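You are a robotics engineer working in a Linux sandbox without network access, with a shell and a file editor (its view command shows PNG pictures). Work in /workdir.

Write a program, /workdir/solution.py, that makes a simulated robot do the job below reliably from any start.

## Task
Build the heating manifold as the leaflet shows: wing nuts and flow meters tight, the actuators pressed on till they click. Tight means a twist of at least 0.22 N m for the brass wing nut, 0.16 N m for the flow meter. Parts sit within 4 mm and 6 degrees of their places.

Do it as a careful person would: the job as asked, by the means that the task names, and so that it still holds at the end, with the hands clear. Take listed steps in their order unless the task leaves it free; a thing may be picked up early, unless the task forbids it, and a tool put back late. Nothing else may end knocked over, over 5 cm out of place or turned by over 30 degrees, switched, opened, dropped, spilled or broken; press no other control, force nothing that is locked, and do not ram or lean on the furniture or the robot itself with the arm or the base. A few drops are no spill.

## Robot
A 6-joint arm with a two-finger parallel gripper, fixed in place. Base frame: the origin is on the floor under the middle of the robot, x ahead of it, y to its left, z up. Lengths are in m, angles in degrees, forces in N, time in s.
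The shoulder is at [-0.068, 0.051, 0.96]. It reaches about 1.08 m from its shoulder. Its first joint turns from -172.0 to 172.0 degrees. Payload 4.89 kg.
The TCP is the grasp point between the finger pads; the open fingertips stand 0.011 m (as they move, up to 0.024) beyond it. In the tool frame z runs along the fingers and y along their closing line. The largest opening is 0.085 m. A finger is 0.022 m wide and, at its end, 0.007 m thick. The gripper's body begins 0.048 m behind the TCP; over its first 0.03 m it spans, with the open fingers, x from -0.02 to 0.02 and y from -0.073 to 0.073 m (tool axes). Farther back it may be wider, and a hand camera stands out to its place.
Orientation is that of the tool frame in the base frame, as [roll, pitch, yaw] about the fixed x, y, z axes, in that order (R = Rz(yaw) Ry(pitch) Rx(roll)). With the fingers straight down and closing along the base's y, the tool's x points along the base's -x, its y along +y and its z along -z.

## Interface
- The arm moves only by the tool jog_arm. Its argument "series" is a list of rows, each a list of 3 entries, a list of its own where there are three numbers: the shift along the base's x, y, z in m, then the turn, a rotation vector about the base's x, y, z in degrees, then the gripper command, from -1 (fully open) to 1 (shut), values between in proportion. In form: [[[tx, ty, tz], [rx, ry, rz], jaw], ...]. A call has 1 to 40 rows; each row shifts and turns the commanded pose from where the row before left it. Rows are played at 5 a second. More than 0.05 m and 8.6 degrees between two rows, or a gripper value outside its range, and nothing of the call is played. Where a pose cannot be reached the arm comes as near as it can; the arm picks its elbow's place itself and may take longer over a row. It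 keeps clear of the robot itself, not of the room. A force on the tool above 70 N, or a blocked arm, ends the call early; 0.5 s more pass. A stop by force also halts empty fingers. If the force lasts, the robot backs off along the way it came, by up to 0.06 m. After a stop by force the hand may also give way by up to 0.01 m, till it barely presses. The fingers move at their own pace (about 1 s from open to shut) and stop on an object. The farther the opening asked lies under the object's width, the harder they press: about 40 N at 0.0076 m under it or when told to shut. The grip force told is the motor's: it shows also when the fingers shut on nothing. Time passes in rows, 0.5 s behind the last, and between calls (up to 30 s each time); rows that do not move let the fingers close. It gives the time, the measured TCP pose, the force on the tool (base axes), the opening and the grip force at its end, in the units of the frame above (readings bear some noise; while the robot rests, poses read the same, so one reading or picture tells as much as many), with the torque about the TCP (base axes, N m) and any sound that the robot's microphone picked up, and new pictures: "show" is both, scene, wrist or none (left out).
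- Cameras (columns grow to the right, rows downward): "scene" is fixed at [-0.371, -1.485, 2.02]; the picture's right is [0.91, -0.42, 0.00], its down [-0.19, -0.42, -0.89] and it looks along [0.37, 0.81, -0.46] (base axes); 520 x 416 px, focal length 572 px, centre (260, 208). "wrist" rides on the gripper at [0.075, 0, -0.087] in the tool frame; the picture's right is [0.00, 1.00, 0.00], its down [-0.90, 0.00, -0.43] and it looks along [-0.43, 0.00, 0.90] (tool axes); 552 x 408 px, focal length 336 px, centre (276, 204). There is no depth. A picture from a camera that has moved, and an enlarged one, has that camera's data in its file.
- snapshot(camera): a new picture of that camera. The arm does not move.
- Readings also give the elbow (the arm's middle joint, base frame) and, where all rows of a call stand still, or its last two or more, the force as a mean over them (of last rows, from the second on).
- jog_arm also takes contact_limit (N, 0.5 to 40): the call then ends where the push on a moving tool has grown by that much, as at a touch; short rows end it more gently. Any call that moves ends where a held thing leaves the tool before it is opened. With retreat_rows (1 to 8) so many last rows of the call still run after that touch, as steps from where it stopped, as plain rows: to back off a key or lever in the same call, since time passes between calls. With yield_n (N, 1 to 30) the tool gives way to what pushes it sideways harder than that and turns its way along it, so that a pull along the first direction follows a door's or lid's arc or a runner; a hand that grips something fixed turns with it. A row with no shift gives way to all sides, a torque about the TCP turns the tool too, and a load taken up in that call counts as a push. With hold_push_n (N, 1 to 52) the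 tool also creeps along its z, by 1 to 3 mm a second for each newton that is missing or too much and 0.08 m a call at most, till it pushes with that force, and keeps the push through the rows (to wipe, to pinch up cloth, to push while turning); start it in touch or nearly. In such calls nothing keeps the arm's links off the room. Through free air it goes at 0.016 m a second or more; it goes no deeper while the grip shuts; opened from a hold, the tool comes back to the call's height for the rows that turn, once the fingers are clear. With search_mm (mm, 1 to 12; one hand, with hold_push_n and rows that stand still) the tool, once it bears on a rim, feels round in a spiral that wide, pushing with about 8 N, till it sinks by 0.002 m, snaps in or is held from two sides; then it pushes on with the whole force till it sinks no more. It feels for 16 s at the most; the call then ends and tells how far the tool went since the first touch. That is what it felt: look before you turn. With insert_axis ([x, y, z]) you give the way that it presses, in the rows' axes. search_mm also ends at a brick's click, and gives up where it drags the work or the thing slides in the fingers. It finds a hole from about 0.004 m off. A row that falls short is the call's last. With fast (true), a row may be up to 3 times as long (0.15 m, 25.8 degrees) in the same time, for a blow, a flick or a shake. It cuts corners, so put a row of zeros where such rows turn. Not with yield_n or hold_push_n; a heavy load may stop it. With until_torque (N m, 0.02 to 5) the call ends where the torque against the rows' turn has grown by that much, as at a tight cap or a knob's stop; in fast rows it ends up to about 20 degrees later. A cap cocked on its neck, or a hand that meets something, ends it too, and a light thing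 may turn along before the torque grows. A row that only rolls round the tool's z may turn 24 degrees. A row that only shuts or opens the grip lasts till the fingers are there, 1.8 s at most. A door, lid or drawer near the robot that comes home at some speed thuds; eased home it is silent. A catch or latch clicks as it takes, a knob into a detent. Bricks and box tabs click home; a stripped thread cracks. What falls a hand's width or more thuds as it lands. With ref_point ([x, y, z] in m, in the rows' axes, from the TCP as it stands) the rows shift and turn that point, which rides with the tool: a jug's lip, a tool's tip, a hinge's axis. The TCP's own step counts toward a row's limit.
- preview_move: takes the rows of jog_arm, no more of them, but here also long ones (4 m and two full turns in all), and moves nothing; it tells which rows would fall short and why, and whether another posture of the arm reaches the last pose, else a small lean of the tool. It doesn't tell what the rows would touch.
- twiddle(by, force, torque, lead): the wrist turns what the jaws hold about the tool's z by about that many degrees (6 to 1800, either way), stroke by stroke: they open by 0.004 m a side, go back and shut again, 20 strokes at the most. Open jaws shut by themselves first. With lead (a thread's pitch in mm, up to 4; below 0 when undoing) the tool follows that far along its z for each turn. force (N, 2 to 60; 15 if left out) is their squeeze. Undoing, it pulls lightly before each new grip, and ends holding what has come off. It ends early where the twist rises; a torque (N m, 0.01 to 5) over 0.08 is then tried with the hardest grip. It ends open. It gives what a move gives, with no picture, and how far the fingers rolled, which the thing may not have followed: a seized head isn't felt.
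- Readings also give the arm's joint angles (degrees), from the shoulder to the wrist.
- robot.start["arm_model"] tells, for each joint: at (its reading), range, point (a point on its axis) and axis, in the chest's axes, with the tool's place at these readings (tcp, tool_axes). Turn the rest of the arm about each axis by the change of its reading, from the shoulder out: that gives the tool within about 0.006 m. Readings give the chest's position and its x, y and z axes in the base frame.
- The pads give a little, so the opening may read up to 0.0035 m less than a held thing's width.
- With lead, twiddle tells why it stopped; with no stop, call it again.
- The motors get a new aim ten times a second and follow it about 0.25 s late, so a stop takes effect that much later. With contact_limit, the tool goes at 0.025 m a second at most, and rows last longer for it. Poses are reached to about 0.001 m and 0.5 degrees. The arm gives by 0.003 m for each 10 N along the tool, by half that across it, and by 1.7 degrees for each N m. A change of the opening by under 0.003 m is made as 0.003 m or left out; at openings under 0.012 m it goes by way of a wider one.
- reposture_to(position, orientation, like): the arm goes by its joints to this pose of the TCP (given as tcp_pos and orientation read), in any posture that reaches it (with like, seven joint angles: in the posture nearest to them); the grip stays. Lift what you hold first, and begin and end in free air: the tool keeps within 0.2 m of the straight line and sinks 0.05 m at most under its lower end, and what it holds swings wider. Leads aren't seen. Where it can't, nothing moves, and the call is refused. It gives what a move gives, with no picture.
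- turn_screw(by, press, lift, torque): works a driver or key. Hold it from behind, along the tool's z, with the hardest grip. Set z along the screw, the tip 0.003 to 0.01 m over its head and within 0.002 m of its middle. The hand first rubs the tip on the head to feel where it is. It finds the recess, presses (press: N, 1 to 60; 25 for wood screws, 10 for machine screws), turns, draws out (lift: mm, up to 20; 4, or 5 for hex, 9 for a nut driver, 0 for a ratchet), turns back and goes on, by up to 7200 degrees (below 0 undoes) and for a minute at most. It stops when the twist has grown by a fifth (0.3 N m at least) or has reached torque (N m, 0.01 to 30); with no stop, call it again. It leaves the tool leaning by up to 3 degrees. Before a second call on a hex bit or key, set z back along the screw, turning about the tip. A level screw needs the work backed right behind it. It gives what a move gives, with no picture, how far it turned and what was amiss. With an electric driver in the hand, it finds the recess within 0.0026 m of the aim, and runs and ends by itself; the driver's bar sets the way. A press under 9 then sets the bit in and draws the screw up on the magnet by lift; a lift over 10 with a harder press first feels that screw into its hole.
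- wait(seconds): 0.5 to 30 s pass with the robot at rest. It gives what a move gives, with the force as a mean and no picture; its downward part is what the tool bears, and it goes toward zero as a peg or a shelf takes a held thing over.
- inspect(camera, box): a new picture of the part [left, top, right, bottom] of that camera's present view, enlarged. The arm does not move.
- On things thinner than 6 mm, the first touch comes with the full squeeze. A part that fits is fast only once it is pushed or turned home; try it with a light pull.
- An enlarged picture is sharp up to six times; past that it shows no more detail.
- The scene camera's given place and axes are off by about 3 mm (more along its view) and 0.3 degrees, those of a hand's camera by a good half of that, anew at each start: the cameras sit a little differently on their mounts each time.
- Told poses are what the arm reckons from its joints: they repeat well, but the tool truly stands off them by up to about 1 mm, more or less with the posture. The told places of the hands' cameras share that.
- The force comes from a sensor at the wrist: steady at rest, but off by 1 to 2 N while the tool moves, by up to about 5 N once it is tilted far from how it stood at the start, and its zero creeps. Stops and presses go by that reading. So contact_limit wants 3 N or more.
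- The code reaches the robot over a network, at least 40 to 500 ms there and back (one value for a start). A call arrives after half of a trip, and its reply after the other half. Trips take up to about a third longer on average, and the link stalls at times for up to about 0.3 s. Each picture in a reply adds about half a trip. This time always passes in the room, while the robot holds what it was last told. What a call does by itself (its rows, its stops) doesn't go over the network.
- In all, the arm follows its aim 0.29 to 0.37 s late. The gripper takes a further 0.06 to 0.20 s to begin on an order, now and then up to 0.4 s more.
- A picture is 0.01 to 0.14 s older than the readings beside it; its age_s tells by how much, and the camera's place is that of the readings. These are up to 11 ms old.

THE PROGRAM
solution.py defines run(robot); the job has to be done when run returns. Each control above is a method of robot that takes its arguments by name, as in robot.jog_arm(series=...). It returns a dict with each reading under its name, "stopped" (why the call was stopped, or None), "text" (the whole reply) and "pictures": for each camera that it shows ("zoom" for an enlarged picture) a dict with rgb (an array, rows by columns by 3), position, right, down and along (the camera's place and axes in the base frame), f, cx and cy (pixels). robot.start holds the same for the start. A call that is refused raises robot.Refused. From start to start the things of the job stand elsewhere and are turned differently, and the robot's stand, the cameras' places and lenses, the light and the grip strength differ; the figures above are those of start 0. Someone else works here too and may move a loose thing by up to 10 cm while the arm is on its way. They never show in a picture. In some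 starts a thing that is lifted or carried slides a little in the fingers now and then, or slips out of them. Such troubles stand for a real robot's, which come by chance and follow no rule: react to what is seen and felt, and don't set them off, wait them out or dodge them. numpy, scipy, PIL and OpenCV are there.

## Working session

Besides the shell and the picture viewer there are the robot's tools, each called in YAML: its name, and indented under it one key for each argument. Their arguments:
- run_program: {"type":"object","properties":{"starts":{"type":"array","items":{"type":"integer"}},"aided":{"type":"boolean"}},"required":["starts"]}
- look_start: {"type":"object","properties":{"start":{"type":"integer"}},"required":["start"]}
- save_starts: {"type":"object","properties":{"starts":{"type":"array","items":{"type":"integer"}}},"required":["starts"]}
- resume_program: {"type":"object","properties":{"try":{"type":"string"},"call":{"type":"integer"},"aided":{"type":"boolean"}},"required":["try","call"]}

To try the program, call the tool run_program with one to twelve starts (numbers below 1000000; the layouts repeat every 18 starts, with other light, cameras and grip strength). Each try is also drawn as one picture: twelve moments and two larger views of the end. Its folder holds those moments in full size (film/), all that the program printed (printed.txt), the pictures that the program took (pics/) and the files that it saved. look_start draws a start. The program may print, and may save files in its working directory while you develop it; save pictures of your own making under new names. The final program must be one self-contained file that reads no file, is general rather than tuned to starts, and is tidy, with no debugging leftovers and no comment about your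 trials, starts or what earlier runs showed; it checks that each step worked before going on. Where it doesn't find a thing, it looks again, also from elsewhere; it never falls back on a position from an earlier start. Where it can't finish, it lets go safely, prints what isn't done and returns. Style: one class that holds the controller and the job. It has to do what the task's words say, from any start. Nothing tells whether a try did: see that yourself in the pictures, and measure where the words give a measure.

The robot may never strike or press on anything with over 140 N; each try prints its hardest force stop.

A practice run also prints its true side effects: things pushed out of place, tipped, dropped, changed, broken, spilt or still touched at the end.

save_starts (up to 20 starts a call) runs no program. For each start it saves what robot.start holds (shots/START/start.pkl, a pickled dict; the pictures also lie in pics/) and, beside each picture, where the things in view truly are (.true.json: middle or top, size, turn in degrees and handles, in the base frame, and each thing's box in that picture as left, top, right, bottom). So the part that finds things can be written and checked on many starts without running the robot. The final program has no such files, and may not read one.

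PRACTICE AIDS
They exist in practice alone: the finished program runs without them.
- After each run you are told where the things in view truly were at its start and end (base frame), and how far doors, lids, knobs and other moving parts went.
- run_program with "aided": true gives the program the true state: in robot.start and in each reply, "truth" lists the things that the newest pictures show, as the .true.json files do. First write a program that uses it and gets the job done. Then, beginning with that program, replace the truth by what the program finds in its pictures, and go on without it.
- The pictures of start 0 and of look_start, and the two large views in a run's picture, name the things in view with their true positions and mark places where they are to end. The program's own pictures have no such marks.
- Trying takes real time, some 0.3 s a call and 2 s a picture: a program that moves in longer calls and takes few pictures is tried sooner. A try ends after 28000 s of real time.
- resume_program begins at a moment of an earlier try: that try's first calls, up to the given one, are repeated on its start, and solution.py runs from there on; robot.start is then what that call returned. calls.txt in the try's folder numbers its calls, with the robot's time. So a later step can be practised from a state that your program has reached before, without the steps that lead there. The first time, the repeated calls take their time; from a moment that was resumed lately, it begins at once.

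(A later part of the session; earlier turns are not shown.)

```bash
cd /workdir && wc -l src/*.py && cat src/g_job.py
```

```text
   139 src/a_geometry.py
   167 src/b_shapes.py
   155 src/c_vision.py
   295 src/d_search.py
   207 src/e_arm.py
   193 src/f_grips.py
   796 src/g_job.py
     8 src/z_run.py
  1960 total


# ------------------------------------------------------------------------ job

class Trouble(Exception):
    """A step did not go as meant."""


class ManifoldBuilder:
    """Drives the robot, keeps track of the things on the bench and builds the manifold."""

    def __init__(self, robot):
        self.robot, self.reading = robot, robot.start
        self.opening, self.mount = WIDE_OPEN, MOUNT
        self.bench_colour = self.area = self.ahead = self.frame = None
        self.things, self.failed = [], []
        self.held = self.grip = self.inside = self.sighted = self.downward = None
        self.clicked = False

    # moving

    @property
    def tool(self):
        turn = Rotation.from_euler("xyz", self.reading["orientation"], degrees=True)
        return pose(self.reading["tcp_pos"], turn.as_matrix())

    @property
    def roll(self):
        return self.reading["joint angles"][-1]

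    @property
    def force(self):
        return np.array(self.reading["contact_force"])

    def play(self, tools, openings=None, **options):
        """Moves through the poses, one a row. Tells whether the robot stopped early."""
        jaws = [float(np.clip(1 - 2 * opening / WIDE_OPEN, -1, 1)) for opening in openings or [self.opening] * len(tools)]
        rows = [[(b[:3, 3] - a[:3, 3]).tolist(), turn_between(a, b).tolist(), jaw]
                for a, b, jaw in zip([self.tool, *tools], tools, jaws)]
        for first in range(0, len(rows), 40):
            try:
                self.reading = self.robot.jog_arm(series=rows[first:first + 40], **options)
            except self.robot.Refused as refusal:
                raise Trouble(f"a move was refused: {refusal}") from None
            self.clicked |= "snap" in str(self.reading.get("heard"))
            if self.reading["stopped"]:
                return True
        return False

    def pause(self, rows=1, **options):
        return self.play([self.tool] * rows, **options)

    def set_fingers(self, opening):
        self.opening = opening
        self.pause()

    def nudge(self, shift, **options):
        return self.play([shifted(self.tool, shift)], **options)

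    def glide(self, goal, **options):
        return self.play(line(self.tool, goal, CARRYING if self.held else 0.03), **options)

    def settle_at(self, goal):
        """Closes in on a nearby pose, gently and by the readings."""
        for _ in range(2):
            if (np.linalg.norm(goal[:3, 3] - self.tool[:3, 3]) < 0.6 * MM
                    and np.linalg.norm(turn_between(self.tool, goal)) < 0.45):
                break
            if self.glide(goal, contact_limit=6):
                break

    def back_off(self, distance=50 * MM):
        """Draws the hand up, as far as the arm reaches."""
        goals = [backed(self.tool, share * distance) for share in (1, 0.8, 0.6, 0.4, 0.2)]
        self.glide(next((goal for goal in goals if joints_of(goal, 3) is not None), self.tool))

    def scene(self, *but):
        return [(KINDS[thing.name].solids, thing.pose) for thing in self.things
                if not any(thing is other for other in (self.held, *but))]

    def room(self, *but):
        return relief(self.scene(*but)) | {"failed": self.failed}

    def way_to(self, goal, opening):
        """Poses that lead to a goal. A load goes low, and round things where it can; an empty hand goes over them."""
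        maps = relief(self.scene())
        if not self.held:
            return route(maps, self.tool, goal, opening)
        load = apply(self.inside, thing_points(self.held.name))
        ends = [apply(tool, load.mean(0)) for tool in (self.tool, goal)]
        places = waypoints(self.area, *ends)
        ways = (low_route(maps, self.tool, goal, self.grip.width, load, some) for some in (places, places[:0])
                if np.linalg.norm(flat(ends[1] - ends[0])) > 30 * MM)
        return next(filter(None, ways), None) or route(maps, self.tool, goal, self.grip.width, load)

    def travel(self, goal, opening=0.0):
        """Goes to a pose, clear of everything, and takes the given opening on the way."""
        way = self.way_to(goal, opening)
        if way is None and self.tool[2, 3] < BENCH + 0.2:
            self.back_off()
            way = self.way_to(goal, opening)
        if way is None:
            raise Trouble("there is no clear way")
        self.opening = opening
        if self.play(way):
            raise Trouble(f"the arm {self.reading['stopped']}")

    # looking

    def view_of(self, picture):
        """A wrist picture with its colour maps, and with the camera's pose as calibrated."""
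        axes = np.c_[picture["right"], picture["down"], picture["along"]]
        tool = pose(self.reading["tcp_pos"], Rotation.from_matrix(axes).as_matrix() @ MOUNT[:3, :3].T)
        rgb = np.asarray(picture["rgb"])
        bench_colour = np.median(rgb[..., 1]) * WOOD_HUE if self.bench_colour is None else self.bench_colour
        hand = [(hand_shape(round(self.reading["opening"] / MM))[:8], tool)]
        return SimpleNamespace(
            tool=tool, pose=tool @ self.mount, f=picture["f"], centre=np.array([picture["cx"], picture["cy"]]),
            size=np.array(rgb.shape[1::-1]), rgb=rgb, maps=colour_maps(rgb, bench_colour), hand=hand)

    def look(self):
        self.pause(1, show="wrist")
        return self.view_of(self.reading["pictures"]["wrist"])

    def look_at(self, spot, bearing, elevation, distance):
        """Takes a picture of a spot from as near to the asked viewpoint as the arm can get."""
        maps = relief(self.scene())
        outward = (heading(spot - SHOULDER) - bearing + 180) % 360 - 180
        for share, lower, farther in sorted(itertools.product((0, 0.5, 1), (0, 1, 2, 3), (0, 1, 2)), key=sum):
            tool = looking_at(spot, bearing + share * outward, elevation - 8 * lower, distance + 0.05 * farther)
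            if is_clear(maps, tool, WIDE_OPEN, 16):
                self.travel(tool, WIDE_OPEN)
                return self.look()
        raise Trouble("there is no viewpoint")

    def add(self, name, where):
        """seat: which of its kind's places it is in. done: fastened there. turned: degrees screwed in."""
        self.things.append(SimpleNamespace(name=name, pose=where, seat=None, done=False, turned=0.0))

    def forget(self, thing):
        self.things = [other for other in self.things if other is not thing]

    def all_of(self, name):
        return [thing for thing in self.things if thing.name == name]

    def missing(self, names):
        return [name for name in names for _ in range(KINDS[name].count - len(self.all_of(name)))]

    def on_bench(self, spots):
        if self.frame is None:
            return np.linalg.norm(flat(spots), axis=-1) < 1.3
        offsets = spots - self.spot(0, 0.07)
        return (np.abs(offsets @ toward(self.ahead - 90)) < 0.7) & (np.abs(offsets @ toward(self.ahead)) < 0.43)

    def discover(self, views, names, least):
        """Adds those of the named things that are still unknown and show clearly. Gives the places of doubtful ones."""
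        def within(spot):
            return self.on_bench(spot) and (names[0] not in STEPS or np.linalg.norm(flat(spot - SHOULDER)) < 1.15)

        doubtful = []
        for score, name, where in search(views, self.missing(names), self.scene(), within) if self.missing(names) else ():
            self.note("found", name, score, middle_of(name, where)[:2] / MM)
            if score > least and self.missing([name]):
                self.add(name, where)
            elif self.missing([name]):
                doubtful.append(middle_of(name, where))
        return doubtful

    def find_frame(self):
        camera = self.robot.start["pictures"]["scene"]
        place, along = np.array(camera["position"]), np.array(camera["along"])
        first = heading(place + along * (BENCH - place[2]) / along[2] - SHOULDER)
        for turn in (0, 25, -25, 50, -50, 80, -80, 110, -110):
            if abs(first + turn) < 150:
                view = self.look_at(flat(SHOULDER) + toward(first + turn) * 0.76 + Z * BENCH, first + turn, 62, 0.58)
                self.discover([view], ["frame"], 0.45)
            if self.things:
                self.frame = self.things[0]
                across = self.frame.pose[:3, 1]
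                self.ahead = heading(across * np.sign(across @ (self.frame.pose[:3, 3] - SHOULDER)))
                around = [self.spot(x, y) for x in np.linspace(-0.45, 0.45, 40) for y in np.linspace(-0.3, 0.1, 20)]
                pixels = project(view, np.array(around))
                columns, rows = pixels[in_picture(view, pixels)].astype(int).T
                colours = view.rgb[rows, columns][~silhouette(view, [*view.hand, *self.scene()], 4)[rows, columns]]
                warmth = colours[:, 0] / (colours[:, 2] + 1.0)
                self.bench_colour = np.median(colours[warmth > 0.85 * np.median(warmth)], axis=0)
                return
        raise Trouble("the frame is nowhere to be seen")

    def spot(self, right, ahead):
        """A place on the bench, from the frame's middle as the robot faces it."""
        return self.frame.pose[:3, 3] + toward(self.ahead - 90) * right + toward(self.ahead) * ahead

    def sweep(self, shift=0.0, turn=0.0):
        """Pictures of the whole working area, in a near and a far row."""
        rights = np.linspace(-0.42, 0.42, 5) + shift
        places = [(right, -0.1) for right in rights] + [(right, 0.18) for right in rights[::-1]]
        return [self.look_at(self.spot(*place), self.ahead + turn, 66, 0.53) for place in places]

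    def calibrate(self, views):
        """Finds where the camera truly sits on the hand, from views of the frame from several sides."""
        so_far = np.zeros(10)
        for reach in (5, 3, 2, 1, 0.7, 0.5):
            frame_free = twists(self.frame.pose, (10 * X, 10 * Y, 0.5 * Z), (5 * Z,))
            mount_free = twists(self.mount, 2 * np.eye(3), 0.2 * np.eye(3))
            parts = []
            for view in views:
                span = max(2.5, reach * pixels_per_mm(view, self.frame.pose))
                misfit, weight, slopes = edge_equations(view, KINDS["frame"].solids, self.frame.pose, self.scene(self.frame), span)
                axes = view.tool[:3, :3].T
                parts.append((misfit, weight, np.c_[slopes @ frame_free, -slopes @ twists(view.pose, 2 * axes, 0.2 * axes)],
                              np.full(len(misfit), span)))
            misfit, weight, slopes, spans = (np.concatenate(column) for column in zip(*parts))
            step = solve(misfit, weight, slopes, so_far, spans)
            so_far += step
            self.frame.pose, self.mount = twisted(self.frame.pose, frame_free @ step[:4]), twisted(self.mount, mount_free @ step[4:])
            for view in views:
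                view.pose = view.tool @ self.mount

    def survey(self):
        self.find_frame()
        views = self.sweep()
        self.frame.pose = fit_resting(views, "frame", self.frame.pose, [])[0]
        for name in ("return bar", "flow bar", "leaflet"):
            self.discover(views, [name], 0.3)
        self.calibrate(views + [self.look_at(self.spot(0, 0), self.ahead + turn, elevation, 0.36)
                                for turn, elevation in ((90, 64), (0, 48), (0, 82), (-90, 64))])
        self.take_stock(views)
        self.review(STEPS)
        self.area = ConvexHull([thing.pose[:2, 3] for thing in self.things if thing.name != "carton"]).equations

    def close_views(self, place):
        return [self.look_at(flat(place) + Z * BENCH, self.ahead + turn, 68, 0.4) for turn in (-30, 30)]

    def round_views(self, place):
        return [self.look_at(place, self.ahead + turn, elevation, 0.29) for turn, elevation in ((-80, 64), (0, 50), (0, 84), (80, 64))]

    def take_stock(self, views, least=0.55):
        """Checks the loose things against the views and searches those for missing ones; doubtful finds get a closer look."""
        for thing in (thing for thing in self.things if thing.name in STEPS and thing.seat is None):
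            others = self.scene(thing)
            near = [view for view in best_views(views, middle_of(thing.name, thing.pose))
                    if sighting(view, thing.name, thing.pose, others)[0] > 0.8][:3]
            if near:
                thing.pose, support = fit_resting(near, thing.name, thing.pose, others)
                likeness = max(sighting(view, thing.name, thing.pose, others)[1] for view in near)
                self.note("stock", thing.name, support, likeness, end=" | ")
                if support < 0.33 or likeness < 0.5:
                    self.forget(thing)
        for name in BARS[::-1]:
            self.discover(views, [name], 0.4)
        bars = [bar for name in BARS for bar in self.all_of(name) if bar.seat is None]
        if len(bars) == 2 and self.missing(["timber"]):
            self.add("timber", pose(flat(bars[0].pose[:3, 3] + bars[1].pose[:3, 3]) / 2 + Z * BENCH, bars[0].pose[:3, :3]))
        for name in ("carton", "holder"):
            self.discover(views, [name], 0.4)
        for names in (["actuator"], ["ring"], ["meter", "nut"], ["clamp"]):
            for place in self.discover(views, names, least)[:4]:
                if self.missing(names):
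                    self.discover(self.close_views(place), names, least - 0.05)

    def find_strays(self, views, names):
        """Searches the views for missing parts that lie in odd ways or places, and looks at each from all round."""
        for name in self.missing(names):
            score, where = search_strays(views, name, self.scene(), self.on_bench)
            self.note("stray?", name, score, where is not None and middle_of(name, where) / MM)
            if score > LIKELY and self.missing([name]):
                place = middle_of(name, where)
                close = self.round_views(place)
                self.take_stock(close)
                if self.missing([name]):
                    score, where = search_strays(close, name, self.scene(), lambda spots: np.linalg.norm(spots - place, axis=-1) < 0.12)
                    if score > 0.45:
                        self.note("STRAY", name, score, round(angle(where[:3, 2], Z)), apply(inverse(self.frame.pose), middle_of(name, where)) / MM, view=close[2], things=[(name, where)])
                        self.add(name, where)

    def review(self, names, place=None):
        """Looks round a place and the manifold, then over the whole bench, until none of the named parts is missing."""
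        if place is not None:
            self.take_stock(self.close_views(place))
        searches = [(self.round_views, [spot], 0.55) for spot in (place, self.spot(0, 0)) if place is not None]
        searches += [(self.sweep, how, least) for *how, least in ((0.05, 0, 0.52), (-0.05, 40, 0.48), (0, -40, 0.42))]
< truncated lines 293-513 >
...self.held.pose, self.held = where, None
        self.back_off(60 * MM)

    def put_down(self, goal, rest):
        """Lets the held thing go at a goal on the bench, from which it comes to a rest."""
        self.failed.append(goal @ inverse(self.inside))
        self.hover(goal, 25 * MM)
        self.lower(goal, 5 * MM)
        self.note("put", self.held.name, self.height_over(goal) / MM)
        if self.height_over(goal) > 9 * MM:
            raise Trouble(f"the {self.held.name} did not come down where it should")
        self.let_go(rest)
        self.failed.pop()

    def feel_in(self, goal, rim):
        """Taps the held part down wherever its seat most likely is, until it sinks in. Tells whether it did.

        Where the rim is too low to be told by height alone, the first tap is set on it on purpose.
        """
        shallow, taps = rim < 9 * MM, np.zeros((0, 3))
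        aim, top = 4.5 * MM * flat(self.tool[:3, 1]) * shallow, rim + 2 * MM
        for _ in range(14):
            self.lower(shifted(goal, aim), top + 3 * MM, push=6)
            height = self.height_over(goal)
            taps = np.vstack([taps, (self.tool @ self.inside - goal)[:3, 3]])
            top = taps[:, 2].max()
            sunk = taps[:, 2] < (top - 0.62 * rim if shallow else 6 * MM)
            self.note("%.1f,%.1f:%.1f" % tuple(taps[-1] / MM), end=" ")
            if height > rim + 7 * MM:
                raise Trouble(f"the {self.held.name} stands on something")
            if height < -6 * MM or sunk[-1]:
                return height > -6 * MM
            self.nudge(Z * (top + 5 * MM - height))
            aim = likeliest_offset(taps, sunk)
        return False

    def insert(self, goal, index):
        """Sets the held part into its seat and lets it go."""
        thing, step = self.held, STEPS[self.held.name]
        base = self.all_of(step.base)[0]
        place, rim = inverse(base.pose) @ goal, step.rim - step.rest
        self.clicked = False
        self.failed.append(goal @ inverse(self.inside))
        for attempt in range(3):
            view = self.hover(base.pose @ place, rim + (80 if thing.name in BARS else 24) * MM)
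            if self.fit_base(view, thing, (base.pose @ place)[:3, 3]) < 0.2 and attempt == 0:
                self.find_manifold()
                continue
            goal = base.pose @ place
            if self.feel_in(goal, rim):
                self.note("in", thing.name)
                thing.seat = index
                self.let_go(goal)
                return
            self.note("AGAIN", thing.name)
            self.glide(shifted(self.tool, Z * (rim + 20 * MM - self.height_over(goal))))
        raise Trouble(f"the {thing.name} did not go into its seat")

    def true_up(self, bar):
        """Measures, from just over it, where a bar has come to lie in its slots."""
        view = self.look()
        x, y, _ = bar.pose[:3, :3].T
        where, support = fit([view], KINDS[bar.name].solids, bar.pose, (3 * x, 0.5 * y), (0.2 * Z,), self.scene(bar), (4, 2, 1, 0.5))
        self.note("true_up", bar.name, support, (inverse(bar.pose) @ where)[:3, 3] / MM, view=view, things=[(bar.name, where)])
        if support > 0.3:
            bar.pose = where

    def confirm(self, thing):
        """Checks, from just over it, that a part has stayed in its seat."""
        view = self.look()
        in_sight, likeness = sighting(view, thing.name, thing.pose, self.scene(thing))
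        self.note("confirm", thing.name, in_sight, likeness, fit_resting([view], thing.name, thing.pose, self.scene(thing), (2, 1, 0.5))[1], view=view, things=[(thing.name, thing.pose)])
        if in_sight > 0.5 and likeness < 0.25:
            raise self.lose(thing, f"the {thing.name} is not in its seat")

    # fastening

    def pinch_pose(self, thing, roll):
        """The tool pose that pinches a nut or a meter from above, at that angle of the last joint."""
        thread = THREADS[thing.name]
        return from_above(thing.pose[:3, 3] + Z * (thread.tips + tip_reach(thread.width)), roll)

    def straddle(self, thing, first):
        """Lowers the open fingers round a nut or a meter in its seat; those of a nut face its wing tips."""
        def lined_up():
            wings = heading(self.pinch_pose(thing, first)[:3, 1]) - heading(thing.pose[:3, 0])
            return self.pinch_pose(thing, first + (wings % 180 if thing.name == "nut" else 0))

        self.travel(shifted(lined_up(), Z * 60 * MM), THREADS[thing.name].width + SLACK)
        view = self.look()
        self.fit_base(view, thing, thing.pose[:3, 3])
        fits = [fit_resting([view], thing.name, start, self.scene(thing), (3, 2, 1, 0.5))
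                for start in turned(thing.pose, 20)[:9 if thing.name == "nut" else 1]]
        where, support = max(fits, key=lambda found: found[1])
        self.note("on top", thing.name, support, (where - thing.pose)[:3, 3] / MM, turn_between(thing.pose, where)[2], view=view, things=[(thing.name, where)])
        if support < 0.15:
            raise self.lose(thing, f"the {thing.name} is not in its seat")
        thing.pose = pose((where[:3, 3] + thing.pose[:3, 3]) / 2, where[:3, :3])
        if np.linalg.norm(turn_between(self.tool, lined_up())) > 20:
            self.glide(shifted(lined_up(), Z * 60 * MM))
        if self.glide(lined_up(), contact_limit=6):
            raise Trouble(f"the fingers met something by the {thing.name}")

    def twirl(self, degrees, pace, sink=0.0):
        """Poses that first give way to the sideways force, then turn the hand clockwise by so many degrees a row."""
        start = shifted(self.tool, flat(self.force) * 0.1 * MM * (np.linalg.norm(flat(self.force)) > 2))
        return [pose(start[:3, 3] - Z * sink * share, spin(Z, -degrees * share) @ start[:3, :3])
                for share in np.linspace(0, 1, int(np.ceil(abs(degrees) / pace)) + 1)]

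    def new_pinch(self, thing, back):
        """Opens, turns the wrist back by so many degrees and pinches again."""
        width, tools = THREADS[thing.name].width, self.twirl(-back, 23)
        self.opening = 0.0
        self.play(tools + tools[-1:] * 3, [width + SLACK] * (len(tools) + 2) + [0.0])
        self.note("p%.1f/%.0f" % (self.reading["opening"] / MM, np.linalg.norm(flat(self.force))), end=" ")
        if abs(self.reading["opening"] - width) > 2.5 * MM:
            self.set_fingers(width + SLACK)
            raise Trouble(f"the fingers missed the {thing.name}")

    def stroke(self, thing, degrees, pace, **options):
        """Turns the pinched thing on, following its thread. Tells whether the robot stopped early."""
        def sink(turn):
            return STEPS[thing.name].rest * np.ptp(np.minimum(1, (thing.turned + np.array([0, turn])) / THREADS[thing.name].degrees))

        start = self.roll
        stopped = self.play(self.twirl(degrees, pace, sink(degrees)), **options)
        thing.pose = pose(thing.pose[:3, 3] - Z * sink(self.roll - start), spin(Z, start - self.roll) @ thing.pose[:3, :3])
        thing.turned += self.roll - start
        return stopped

    def screw_in(self, thing):
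        """Runs a nut or a meter down in long strokes, then tightens it in short ones until the wrist feels its twist."""
        thread = THREADS[thing.name]
        lowest = shifted(self.pinch_pose(thing, 0), -Z * STEPS[thing.name].rest)[:3, 3]
        first, last = roll_window(relief(self.scene(thing)), lowest, thread.width + SLACK)
        stride = 180 if thing.name == "nut" else last - first
        self.note("window", first, last)
        self.straddle(thing, first)
        zero, snug_at, felt = self.reading["torque"][2], None, 0
        self.new_pinch(thing, 0)
        while felt < 2:
            if thing.turned > 2 * thread.degrees:
                raise Trouble(f"the {thing.name} does not get tight")
            if self.roll > (first + stride if snug_at is None else last) - 5:
                self.new_pinch(thing, stride)
            if snug_at is None:
                degrees = max(first + stride - self.roll, 5)
                far = thing.turned + degrees < thread.degrees - 240
                if self.stroke(thing, degrees, 23 if far else 11, until_torque=0.1):
                    snug_at = thing.turned
                    self.note("snug", round(snug_at), self.reading["stopped"][17:40], end=" | ")
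                self.note("s%.0f" % np.linalg.norm(flat(self.force)), end=" ")
            else:
                self.stroke(thing, 4, 2)
                twist = self.reading["torque"][2] - zero
                self.note("t", twist, end=" ")
                felt += twist > thread.twist
                if twist < 0.08 and thing.turned > snug_at + 20:
                    snug_at = None
        self.note("tight", round(thing.turned), (self.tool[:3, 3] - lowest) / MM)
        self.set_fingers(thread.width + SLACK)
        self.back_off(70 * MM)

    def press_on(self, thing):
        """Presses an actuator down by its cap, ever harder, until it clicks."""
        home = self.seat_of(thing.name, thing.seat)
        cap = home[:3, 3] + Z * (56 * MM + tip_reach(0))
        first, last = roll_window(relief(self.scene(thing)), cap, 0)
        now = np.clip(self.roll, first, last)
        if not self.clicked:
            self.travel(from_above(cap + Z * 25 * MM, now), 0.0)
            self.glide(from_above(cap - Z * 4 * MM, now), contact_limit=4)
            self.note("cap", (self.tool[:3, 3] - cap) / MM)
            if abs(self.tool[2, 3] - cap[2] - 1 * MM) > 3 * MM:
                raise Trouble("the actuator does not sit on its adapter")
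            for force in (25, 40, 52, 52):
                if not self.clicked:
                    self.pause(5, hold_push_n=force)
            self.note("pressed", force, (self.tool[:3, 3] - cap) / MM, self.reading.get("heard"), self.clicked)
            self.back_off()
        if not self.clicked:
            raise Trouble("the actuator did not click")
        thing.pose = home

    # the job

    def seated(self, name, index):
        return next((thing for thing in self.all_of(name) if thing.seat == index), None)

    def shift(self, thing, move):
        """Moves a loose part to another place on the bench."""
        if self.pick_up(thing, move.grip):
            self.put_down(move.goal, move.rest)
            if move.grip.rough:
                self.forget(thing)
                self.review([thing.name], move.goal[:3, 3])

    def install(self, name, index):
        """Fills one seat and fastens what is in it."""
        for _ in range(8):
            if self.seated(name, index):
                break
            thing, move, final = self.plan(name, index)
            self.note("plan", name, index, thing.name, "final" if final else "ROUGH" if move.grip.rough else "STOPOVER", round(angle(move.grip.tool[:3, 2], -Z)), move.cost)
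            if not final:
                self.shift(thing, move)
            elif self.pick_up(thing, move.grip):
                self.insert(move.goal, index)
        thing = self.seated(name, index)
        if thing is None:
            raise Trouble(f"no {name} got to its seat")
        if name in THREADS:
            self.screw_in(thing)
        elif name == "actuator":
            self.press_on(thing)
        elif name in BARS:
            self.true_up(thing)
        else:
            self.confirm(thing)
        thing.done = True

    def free_hand(self):
        """Draws the hand clear, and puts what it still holds down as that lay before."""
        thing = self.held
        self.back_off(LOW if thing else 60 * MM)
        if thing and self.holding():
            stops, maps = [thing.pose], self.room()
            if thing.name in STOPOVERS:
                stops += self.stopovers(thing, grounded(thing.name, thing.pose))
            stop = min(stops, key=lambda at: 9 * (not is_down(thing.name, at)) + round(
                min(narrowness(maps, shifted(at, Z * 2 * MM) @ inverse(self.inside), self.grip.width), 99)))
            self.put_down(stop, stop)
        self.forget(thing)
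        self.held = None

    def clear_site(self):
        """Moves away the parts that the manifold would shut in."""
        for _ in range(8):
            moves = ((thing, self.move_aside(thing, self.frame.pose[:3, 3])) for thing in self.shut_in())
            thing, move = next((pair for pair in moves if pair[1]), (None, None))
            if not move:
                return
            self.note("aside", thing.name, round(angle(move.grip.tool[:3, 2], -Z)), move.cost)
            self.shift(thing, move)

    def persist(self, names, action):
        """Does an action with the named parts; after a trouble it frees the hand, looks again and starts over."""
        patience, troubled, self.failed = 10, False, []
        while True:
            try:
                if troubled:
                    self.free_hand()
                    place = flat(self.tool[:3, 3]) + Z * (BENCH + 20 * MM)
                    self.find_manifold()
                    self.review(names, place)
                action()
                self.checkpoint()
                return
            except Trouble as trouble:
                self.note("TROUBLE", trouble)
                self.checkpoint()
                patience -= 1 if any(not thing.done for name in names for thing in self.all_of(name)) else 3
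                troubled = True
                if patience <= 0:
                    raise

    def open_seats(self):
        return [(name, index) for name, step in STEPS.items() for index in range(len(step.places))
                if not (self.seated(name, index) and self.seated(name, index).done)]

    def build(self):
        if self.area is None:
            self.survey()
            self.checkpoint()
            self.persist(STEPS, self.clear_site)
        for name, index in self.open_seats():
            self.persist([name], functools.partial(self.install, name, index))
        self.inspect()

    def inspect(self):
        """Takes the hand well away, and tells of any part that does not show in its seat."""
        views = [self.look_at(self.spot(0, 0) + Z * 0.06, self.ahead + turn, 70, 0.4) for turn in (-40, 40)]
        for thing in self.assembly():
            sights = [sighting(view, thing.name, thing.pose, self.scene(thing)) for view in views]
            self.note("end", thing.name, np.array(sights).ravel(), end=" | ")
            if all(in_sight > 0.5 and likeness < 0.25 for in_sight, likeness in sights):
                print(f"The {thing.name} does not show in its seat.")

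    def give_up(self, trouble):
        """Lets go of what the hand holds, takes the hand away and tells what is left."""
        for retreat in (self.free_hand, self.free_hand, lambda: self.back_off(0.15)):
            with contextlib.suppress(Trouble):
                retreat()
        print(f"Stopped: {trouble}. Not done:", ", ".join(f"{name} {index + 1}" for name, index in self.open_seats()))
```

```bash
cd /workdir && cat src/f_grips.py
```

```text
# ---------------------------------------------------------------------- grips

def hold(point, across, width, depths, cost=0.0):
    """A way to pinch a thing: where, along which of its axes (None: any across z), how wide and how deep."""
    return SimpleNamespace(point=np.array(point) * MM, across=across, width=width * MM, depths=np.array(depths) * MM, cost=cost)


AWKWARD = 9.0
BAR_HOLDS = [hold((-12, 0, 18), Y, 36, (12,))]
HOLDS = {
    "flow bar": BAR_HOLDS,
    "return bar": BAR_HOLDS,
    "clamp": [hold((0, y, 15), spin(Y, roll) @ X, 19.4 + abs(roll) / 9, (8, 4.5), abs(y) / 30 + AWKWARD * (roll != 0))
              for y in (0, -30, 30, -56, 56) for roll in (0, -20, 20)],
    "nut": [hold((0, 0, 17), X, 38.3, (11, 6.5, 5)), hold((0, 0, 14.5), X, 38.3, (4,), 1.5),
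            *(hold(spin(Z, roll) @ (0, -4.8, 16), spin(Z, roll) @ X, 37, (3.6, 3), 2.0) for roll in (-NUT_ROLL, NUT_ROLL)),
            *(hold((4.2 * k, 0, 11.1), unit(np.array([0.749 * k, 0, 0.663])), 33.5, (6.5, 5), AWKWARD) for k in SIDES)],
    "meter": [hold((0, 0, 16), None, 25.4, (9, 5.5)), hold((0, 0, 40), None, 15, (6, 4), AWKWARD),
              hold((0, 0, 32), Z, 64, (4, 1.5), AWKWARD)],
    "ring": [hold((0, 0, 7.5), None, 28.8, (5.5, 3.5)), hold((0, 0, 7.5), Z, 15, (9,), 1.0)],
    "actuator": [hold((0, 0, 33), None, 42.9, (12, 7)), hold((0, 0, 28), Z, 56, (10, 6), 3.0)],
}
WIDE_OPEN, SLACK = 85 * MM, 11 * MM
NARROWNESS = {8: 0.0, 4: 0.3, 2: 1.2}


def closing_lines(where, how):
    """The directions, near enough to level, along which the fingers may close."""
    axis = where[:3, 2]
    if how.across is not None:
        lines = [where[:3, :3] @ how.across]
    elif abs(axis[2]) > 0.7:
        lines = [unit(np.cross(toward(a), axis)) for a in range(0, 180, 15)]
    else:
        lines = [spin(axis, roll) @ unit(np.cross(axis, Z)) for roll in (0, -10, 10, -20, 20, -30, 30)]
    return [k * line for line in lines if abs(line[2]) < 0.52 for k in SIDES]


def grips_of(name, where):
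    """Grips, cheapest first. inside: the thing's pose in the hand. skims: the fingertips shut along the bench."""
    grips = []
    for how in HOLDS[name]:
        point = apply(where, how.point)
        for y, lean in itertools.product(closing_lines(where, how), np.arange(-60, 61, 7.5)):
            z = spin(y, lean) @ unit(y * y[2] - Z)
            axes = np.c_[np.cross(y, z), y, z]
            tilt, (x_up, y_up, z_up) = angle(z, -Z), axes[2]
            for depth, aside in itertools.product(how.depths, np.array((0, 3, 6, 8) if lean else (0,)) * MM):
                room = point[2] - BENCH + z_up * depth - abs(x_up) * (11 * MM - aside) - abs(y_up) * (how.width / 2 + 12.5 * MM)
                if tilt < MOST_LEAN and room > -0.3 * MM:
                    tool = pose(point + axes @ (np.sign(x_up) * aside, 0, depth - tip_reach(how.width)), axes)
                    skims = room < 1 * MM
                    cost = how.cost + (tilt / 45) ** 2 + 3 * abs(y_up) + (aside / (7 * MM)) ** 2 + 1 - depth / how.depths[0] + skims
                    grips.append(SimpleNamespace(tool=tool, inside=inverse(tool) @ where, width=how.width, pinch=how.point,
                                                 skims=skims, rough=False, cost=cost))
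    return sorted(grips, key=lambda grip: grip.cost)


def rough_grips(name, where):
    """Grips that only get hold of a thing somehow, those that pinch it most squarely first."""
    points = apply(where, skin(KINDS[name].solids, 2.5 * MM))
    centre, grips = points.mean(0), []
    for bearing, lean in itertools.product(range(0, 360, 10), (0, -15, 15, -30, 30)):
        y = toward(bearing)
        axes = spin(y, lean) @ np.c_[np.cross(y, -Z), y, -Z]
        local = (points - centre) @ axes
        for aside, depth in itertools.product(np.arange(-25, 26, 5) * MM, np.arange(-21, 13, 3) * MM):
            inward = np.minimum(11 * MM - np.abs(local[:, 0] - aside), depth - local[:, 2])
            pinched = local[inward > 2.5 * MM]
            if len(pinched) < 12:
                continue
            a, b = (pinched[k * pinched[:, 1] > (k * pinched[:, 1]).max() - 1 * MM].mean(0) for k in SIDES)
            width, slant = np.ptp(local[inward > -2 * MM, 1]), angle(b - a + 1e-9, Y)
            taper = width - np.ptp(pinched[:, 1])
            if 8 * MM < width < WIDE_OPEN - SLACK and slant < 30 and taper < 2.5 * MM:
                tool = pose(centre + axes @ (aside, (a + b)[1] / 2, depth - tip_reach(width)), axes)
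                cost = (lean / 45) ** 2 + slant / 15 + (taper + np.hypot(aside, depth - 6 * MM) / 12) / MM
                grips.append(SimpleNamespace(tool=tool, inside=inverse(tool) @ where, width=width, skims=False, rough=True,
                                             pinch=apply(inverse(where), centre + axes @ (a + b) / 2), cost=cost))
    return sorted(grips, key=lambda grip: grip.cost)


def way_out(maps, tool, opening, load):
    """The nearest pose, a little up and aside, from which a load can be lifted straight."""
    poses = (shifted(tool, toward(bearing) * distance + Z * 4 * MM)
             for distance in np.arange(0, 40, 3) * MM for bearing in range(0, 360, 30))
    return next((out for out in poses if passable(maps, [out], opening, load, 2)), shifted(tool, Z * 4 * MM))


def backed(tool, distance):
    """The pose so far out of a grip: as near to straight up as the flat pads allow."""
    return shifted(tool, unit(Z - tool[2, 1] * tool[:3, 1]) * distance)


def narrowness(maps, tool, width):
    """The cost of the little room that the open fingers have at a pose, and of failures there; infinite if they have none."""
    if joints_of(tool) is None or joints_of(backed(tool, 60 * MM)) is None:
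        return np.inf
    if not is_clear(maps, tool, width + SLACK) or not is_clear(maps, backed(tool, 30 * MM), width + SLACK):
        return np.inf
    failures = sum(np.linalg.norm((tool - other)[:3, 3]) < 10 * MM and np.linalg.norm(turn_between(tool, other)) < 12
                   for other in maps.get("failed", ()))
    return 4 * failures + next(cost for margin, cost in NARROWNESS.items() if is_clear(maps, tool, width + SLACK, margin))


def best_move(maps, grips, goals, most_lean=MOST_LEAN, most_cost=np.inf, enough=0.0):
    """The cheapest of the grips that takes a thing and leaves it at one of the goals, which all stand alike; or None.

    At the goal the hand should lean little and the camera should look down.
    """
    best = SimpleNamespace(cost=most_cost, grip=None, goal=None)
    for grip in grips if goals else ():
        if grip.cost >= best.cost or (best.grip and best.cost < enough):
            break
        end = goals[0] @ inverse(grip.inside)
        lean = angle(end[:3, 2], -Z)
        cost = grip.cost + (lean / 45) ** 2 + 3 * max(0, 0.7 - end[2, :3] @ unit(MOUNT[:3, 3]))
        if lean > most_lean or cost >= best.cost:
            continue
        fingers, body = (apply(end, points)[:, 2].min() - BENCH for points in hand_points(round(grip.width / MM)))
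        cost += narrowness(maps, grip.tool, grip.width) if fingers > -0.5 * MM and body > 8 * MM else np.inf
        for goal in goals:
            if cost >= best.cost:
                break
            total = cost + narrowness(maps, goal @ inverse(grip.inside), grip.width)
            if total < best.cost:
                best = SimpleNamespace(cost=total, grip=grip, goal=goal, rest=goal)
    return best if best.grip else None


def tipping(name, where, degrees):
    """The change that tips an upright thing over the rim of its foot, back toward how it lies at a pose."""
    side = unit(flat(where[2, :3]) + 1e-9 * Y)
    rim = -side * KINDS[name].corners[:, 1].max()
    return pose(rim, spin(np.cross(side, Z), degrees)) @ pose(-rim)


def likeliest_offset(taps, sunk):
    """Where a hole most likely lies from its expected place, given the taps so far and which of them sank in."""
    grid = np.array([(x, y, 0) for x, y in itertools.product(np.arange(-5, 5.1, 0.4), repeat=2)]) * MM
    chance = np.exp(-0.5 * np.sum(grid ** 2, axis=1) / (1.6 * MM) ** 2)
    chance *= np.prod(np.where(cdist(grid, flat(taps)) < 1.2 * MM, np.where(sunk, 300, 0.1), 1), axis=1)
    return grid[np.argmax(ramp(-cdist(grid, grid), -1.5 * MM, -0.5 * MM) @ chance)]


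def from_above(position, roll):
    """The tool pose that points straight down, with the arm's last joint at that angle."""
    reach = position - SHOULDER
    pan = heading(reach) - np.degrees(np.arcsin(OFFSET / np.hypot(*reach[:2])))
    return pose(position, spin(Z, pan + 180 - roll) @ np.diag([1, -1, -1]))


def roll_window(maps, position, opening):
    """The first and the last angle of the longest clear turn of a hand that points straight down."""
    rolls = range(-160, 161, 10)
    runs = itertools.groupby(rolls, lambda roll: is_clear(maps, from_above(position, roll), opening))
    longest = max((list(run) for clear, run in runs if clear), key=len, default=[0])
    return longest[0], longest[-1]


def turned(where, step):
    """The pose at every so many degrees about the vertical through its origin."""
    return [pose(where[:3, 3], spin(Z, a) @ where[:3, :3]) for a in np.arange(0, 360, step)]


def depth_in(area, places):
    """How far the places lie inside a convex area."""
    return -(places[:, :2] @ area[:, :2].T + area[:, 2]).max(1)


def waypoints(area, start, goal):
    """Places well inside an area that lie about as far from the robot as two others."""
    places = (start + goal) / 2 + np.array([(x, y, 0) for x, y in itertools.product(np.arange(-0.4, 0.41, 0.05), repeat=2)])
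    ends, reach = np.linalg.norm(flat([start, goal] - SHOULDER), axis=1), np.linalg.norm(flat(places - SHOULDER), axis=1)
    return places[(depth_in(area, places) > 0.04) & (reach > min(ends.min(), 0.45)) & (reach < max(ends.max(), 0.88))]


def free_spots(maps, area, near, count=5):
    """Places within an area of the bench, well in reach and not far from another place, that have the most room."""
    step = 4
    room = cv2.distanceTransform((maps[2][::step, ::step] < 1 * MM).astype(np.uint8), cv2.DIST_L2, 5) * step * CELL
    places = (np.indices(room.shape).reshape(2, -1).T * step + 0.5 - CELLS / 2) * CELL
    inside = depth_in(area, places)
    worth = np.minimum(np.minimum(room.ravel(), 0.1), inside + 0.05) - 0.06 * np.linalg.norm(places - near[:2], axis=1)
    worth -= 0.5 * np.maximum(np.abs(np.linalg.norm(places - SHOULDER[:2], axis=1) - 0.68) - 0.1, 0)
    worth[(inside < 0) | (room.ravel() < 0.03)] = -1
    spots = []
    while len(spots) < count and worth.max() > -0.05:
        spots.append(np.r_[places[np.argmax(worth)], BENCH])
        worth[np.linalg.norm(places - spots[-1][:2], axis=1) < 0.05] = -1
    return spots
```

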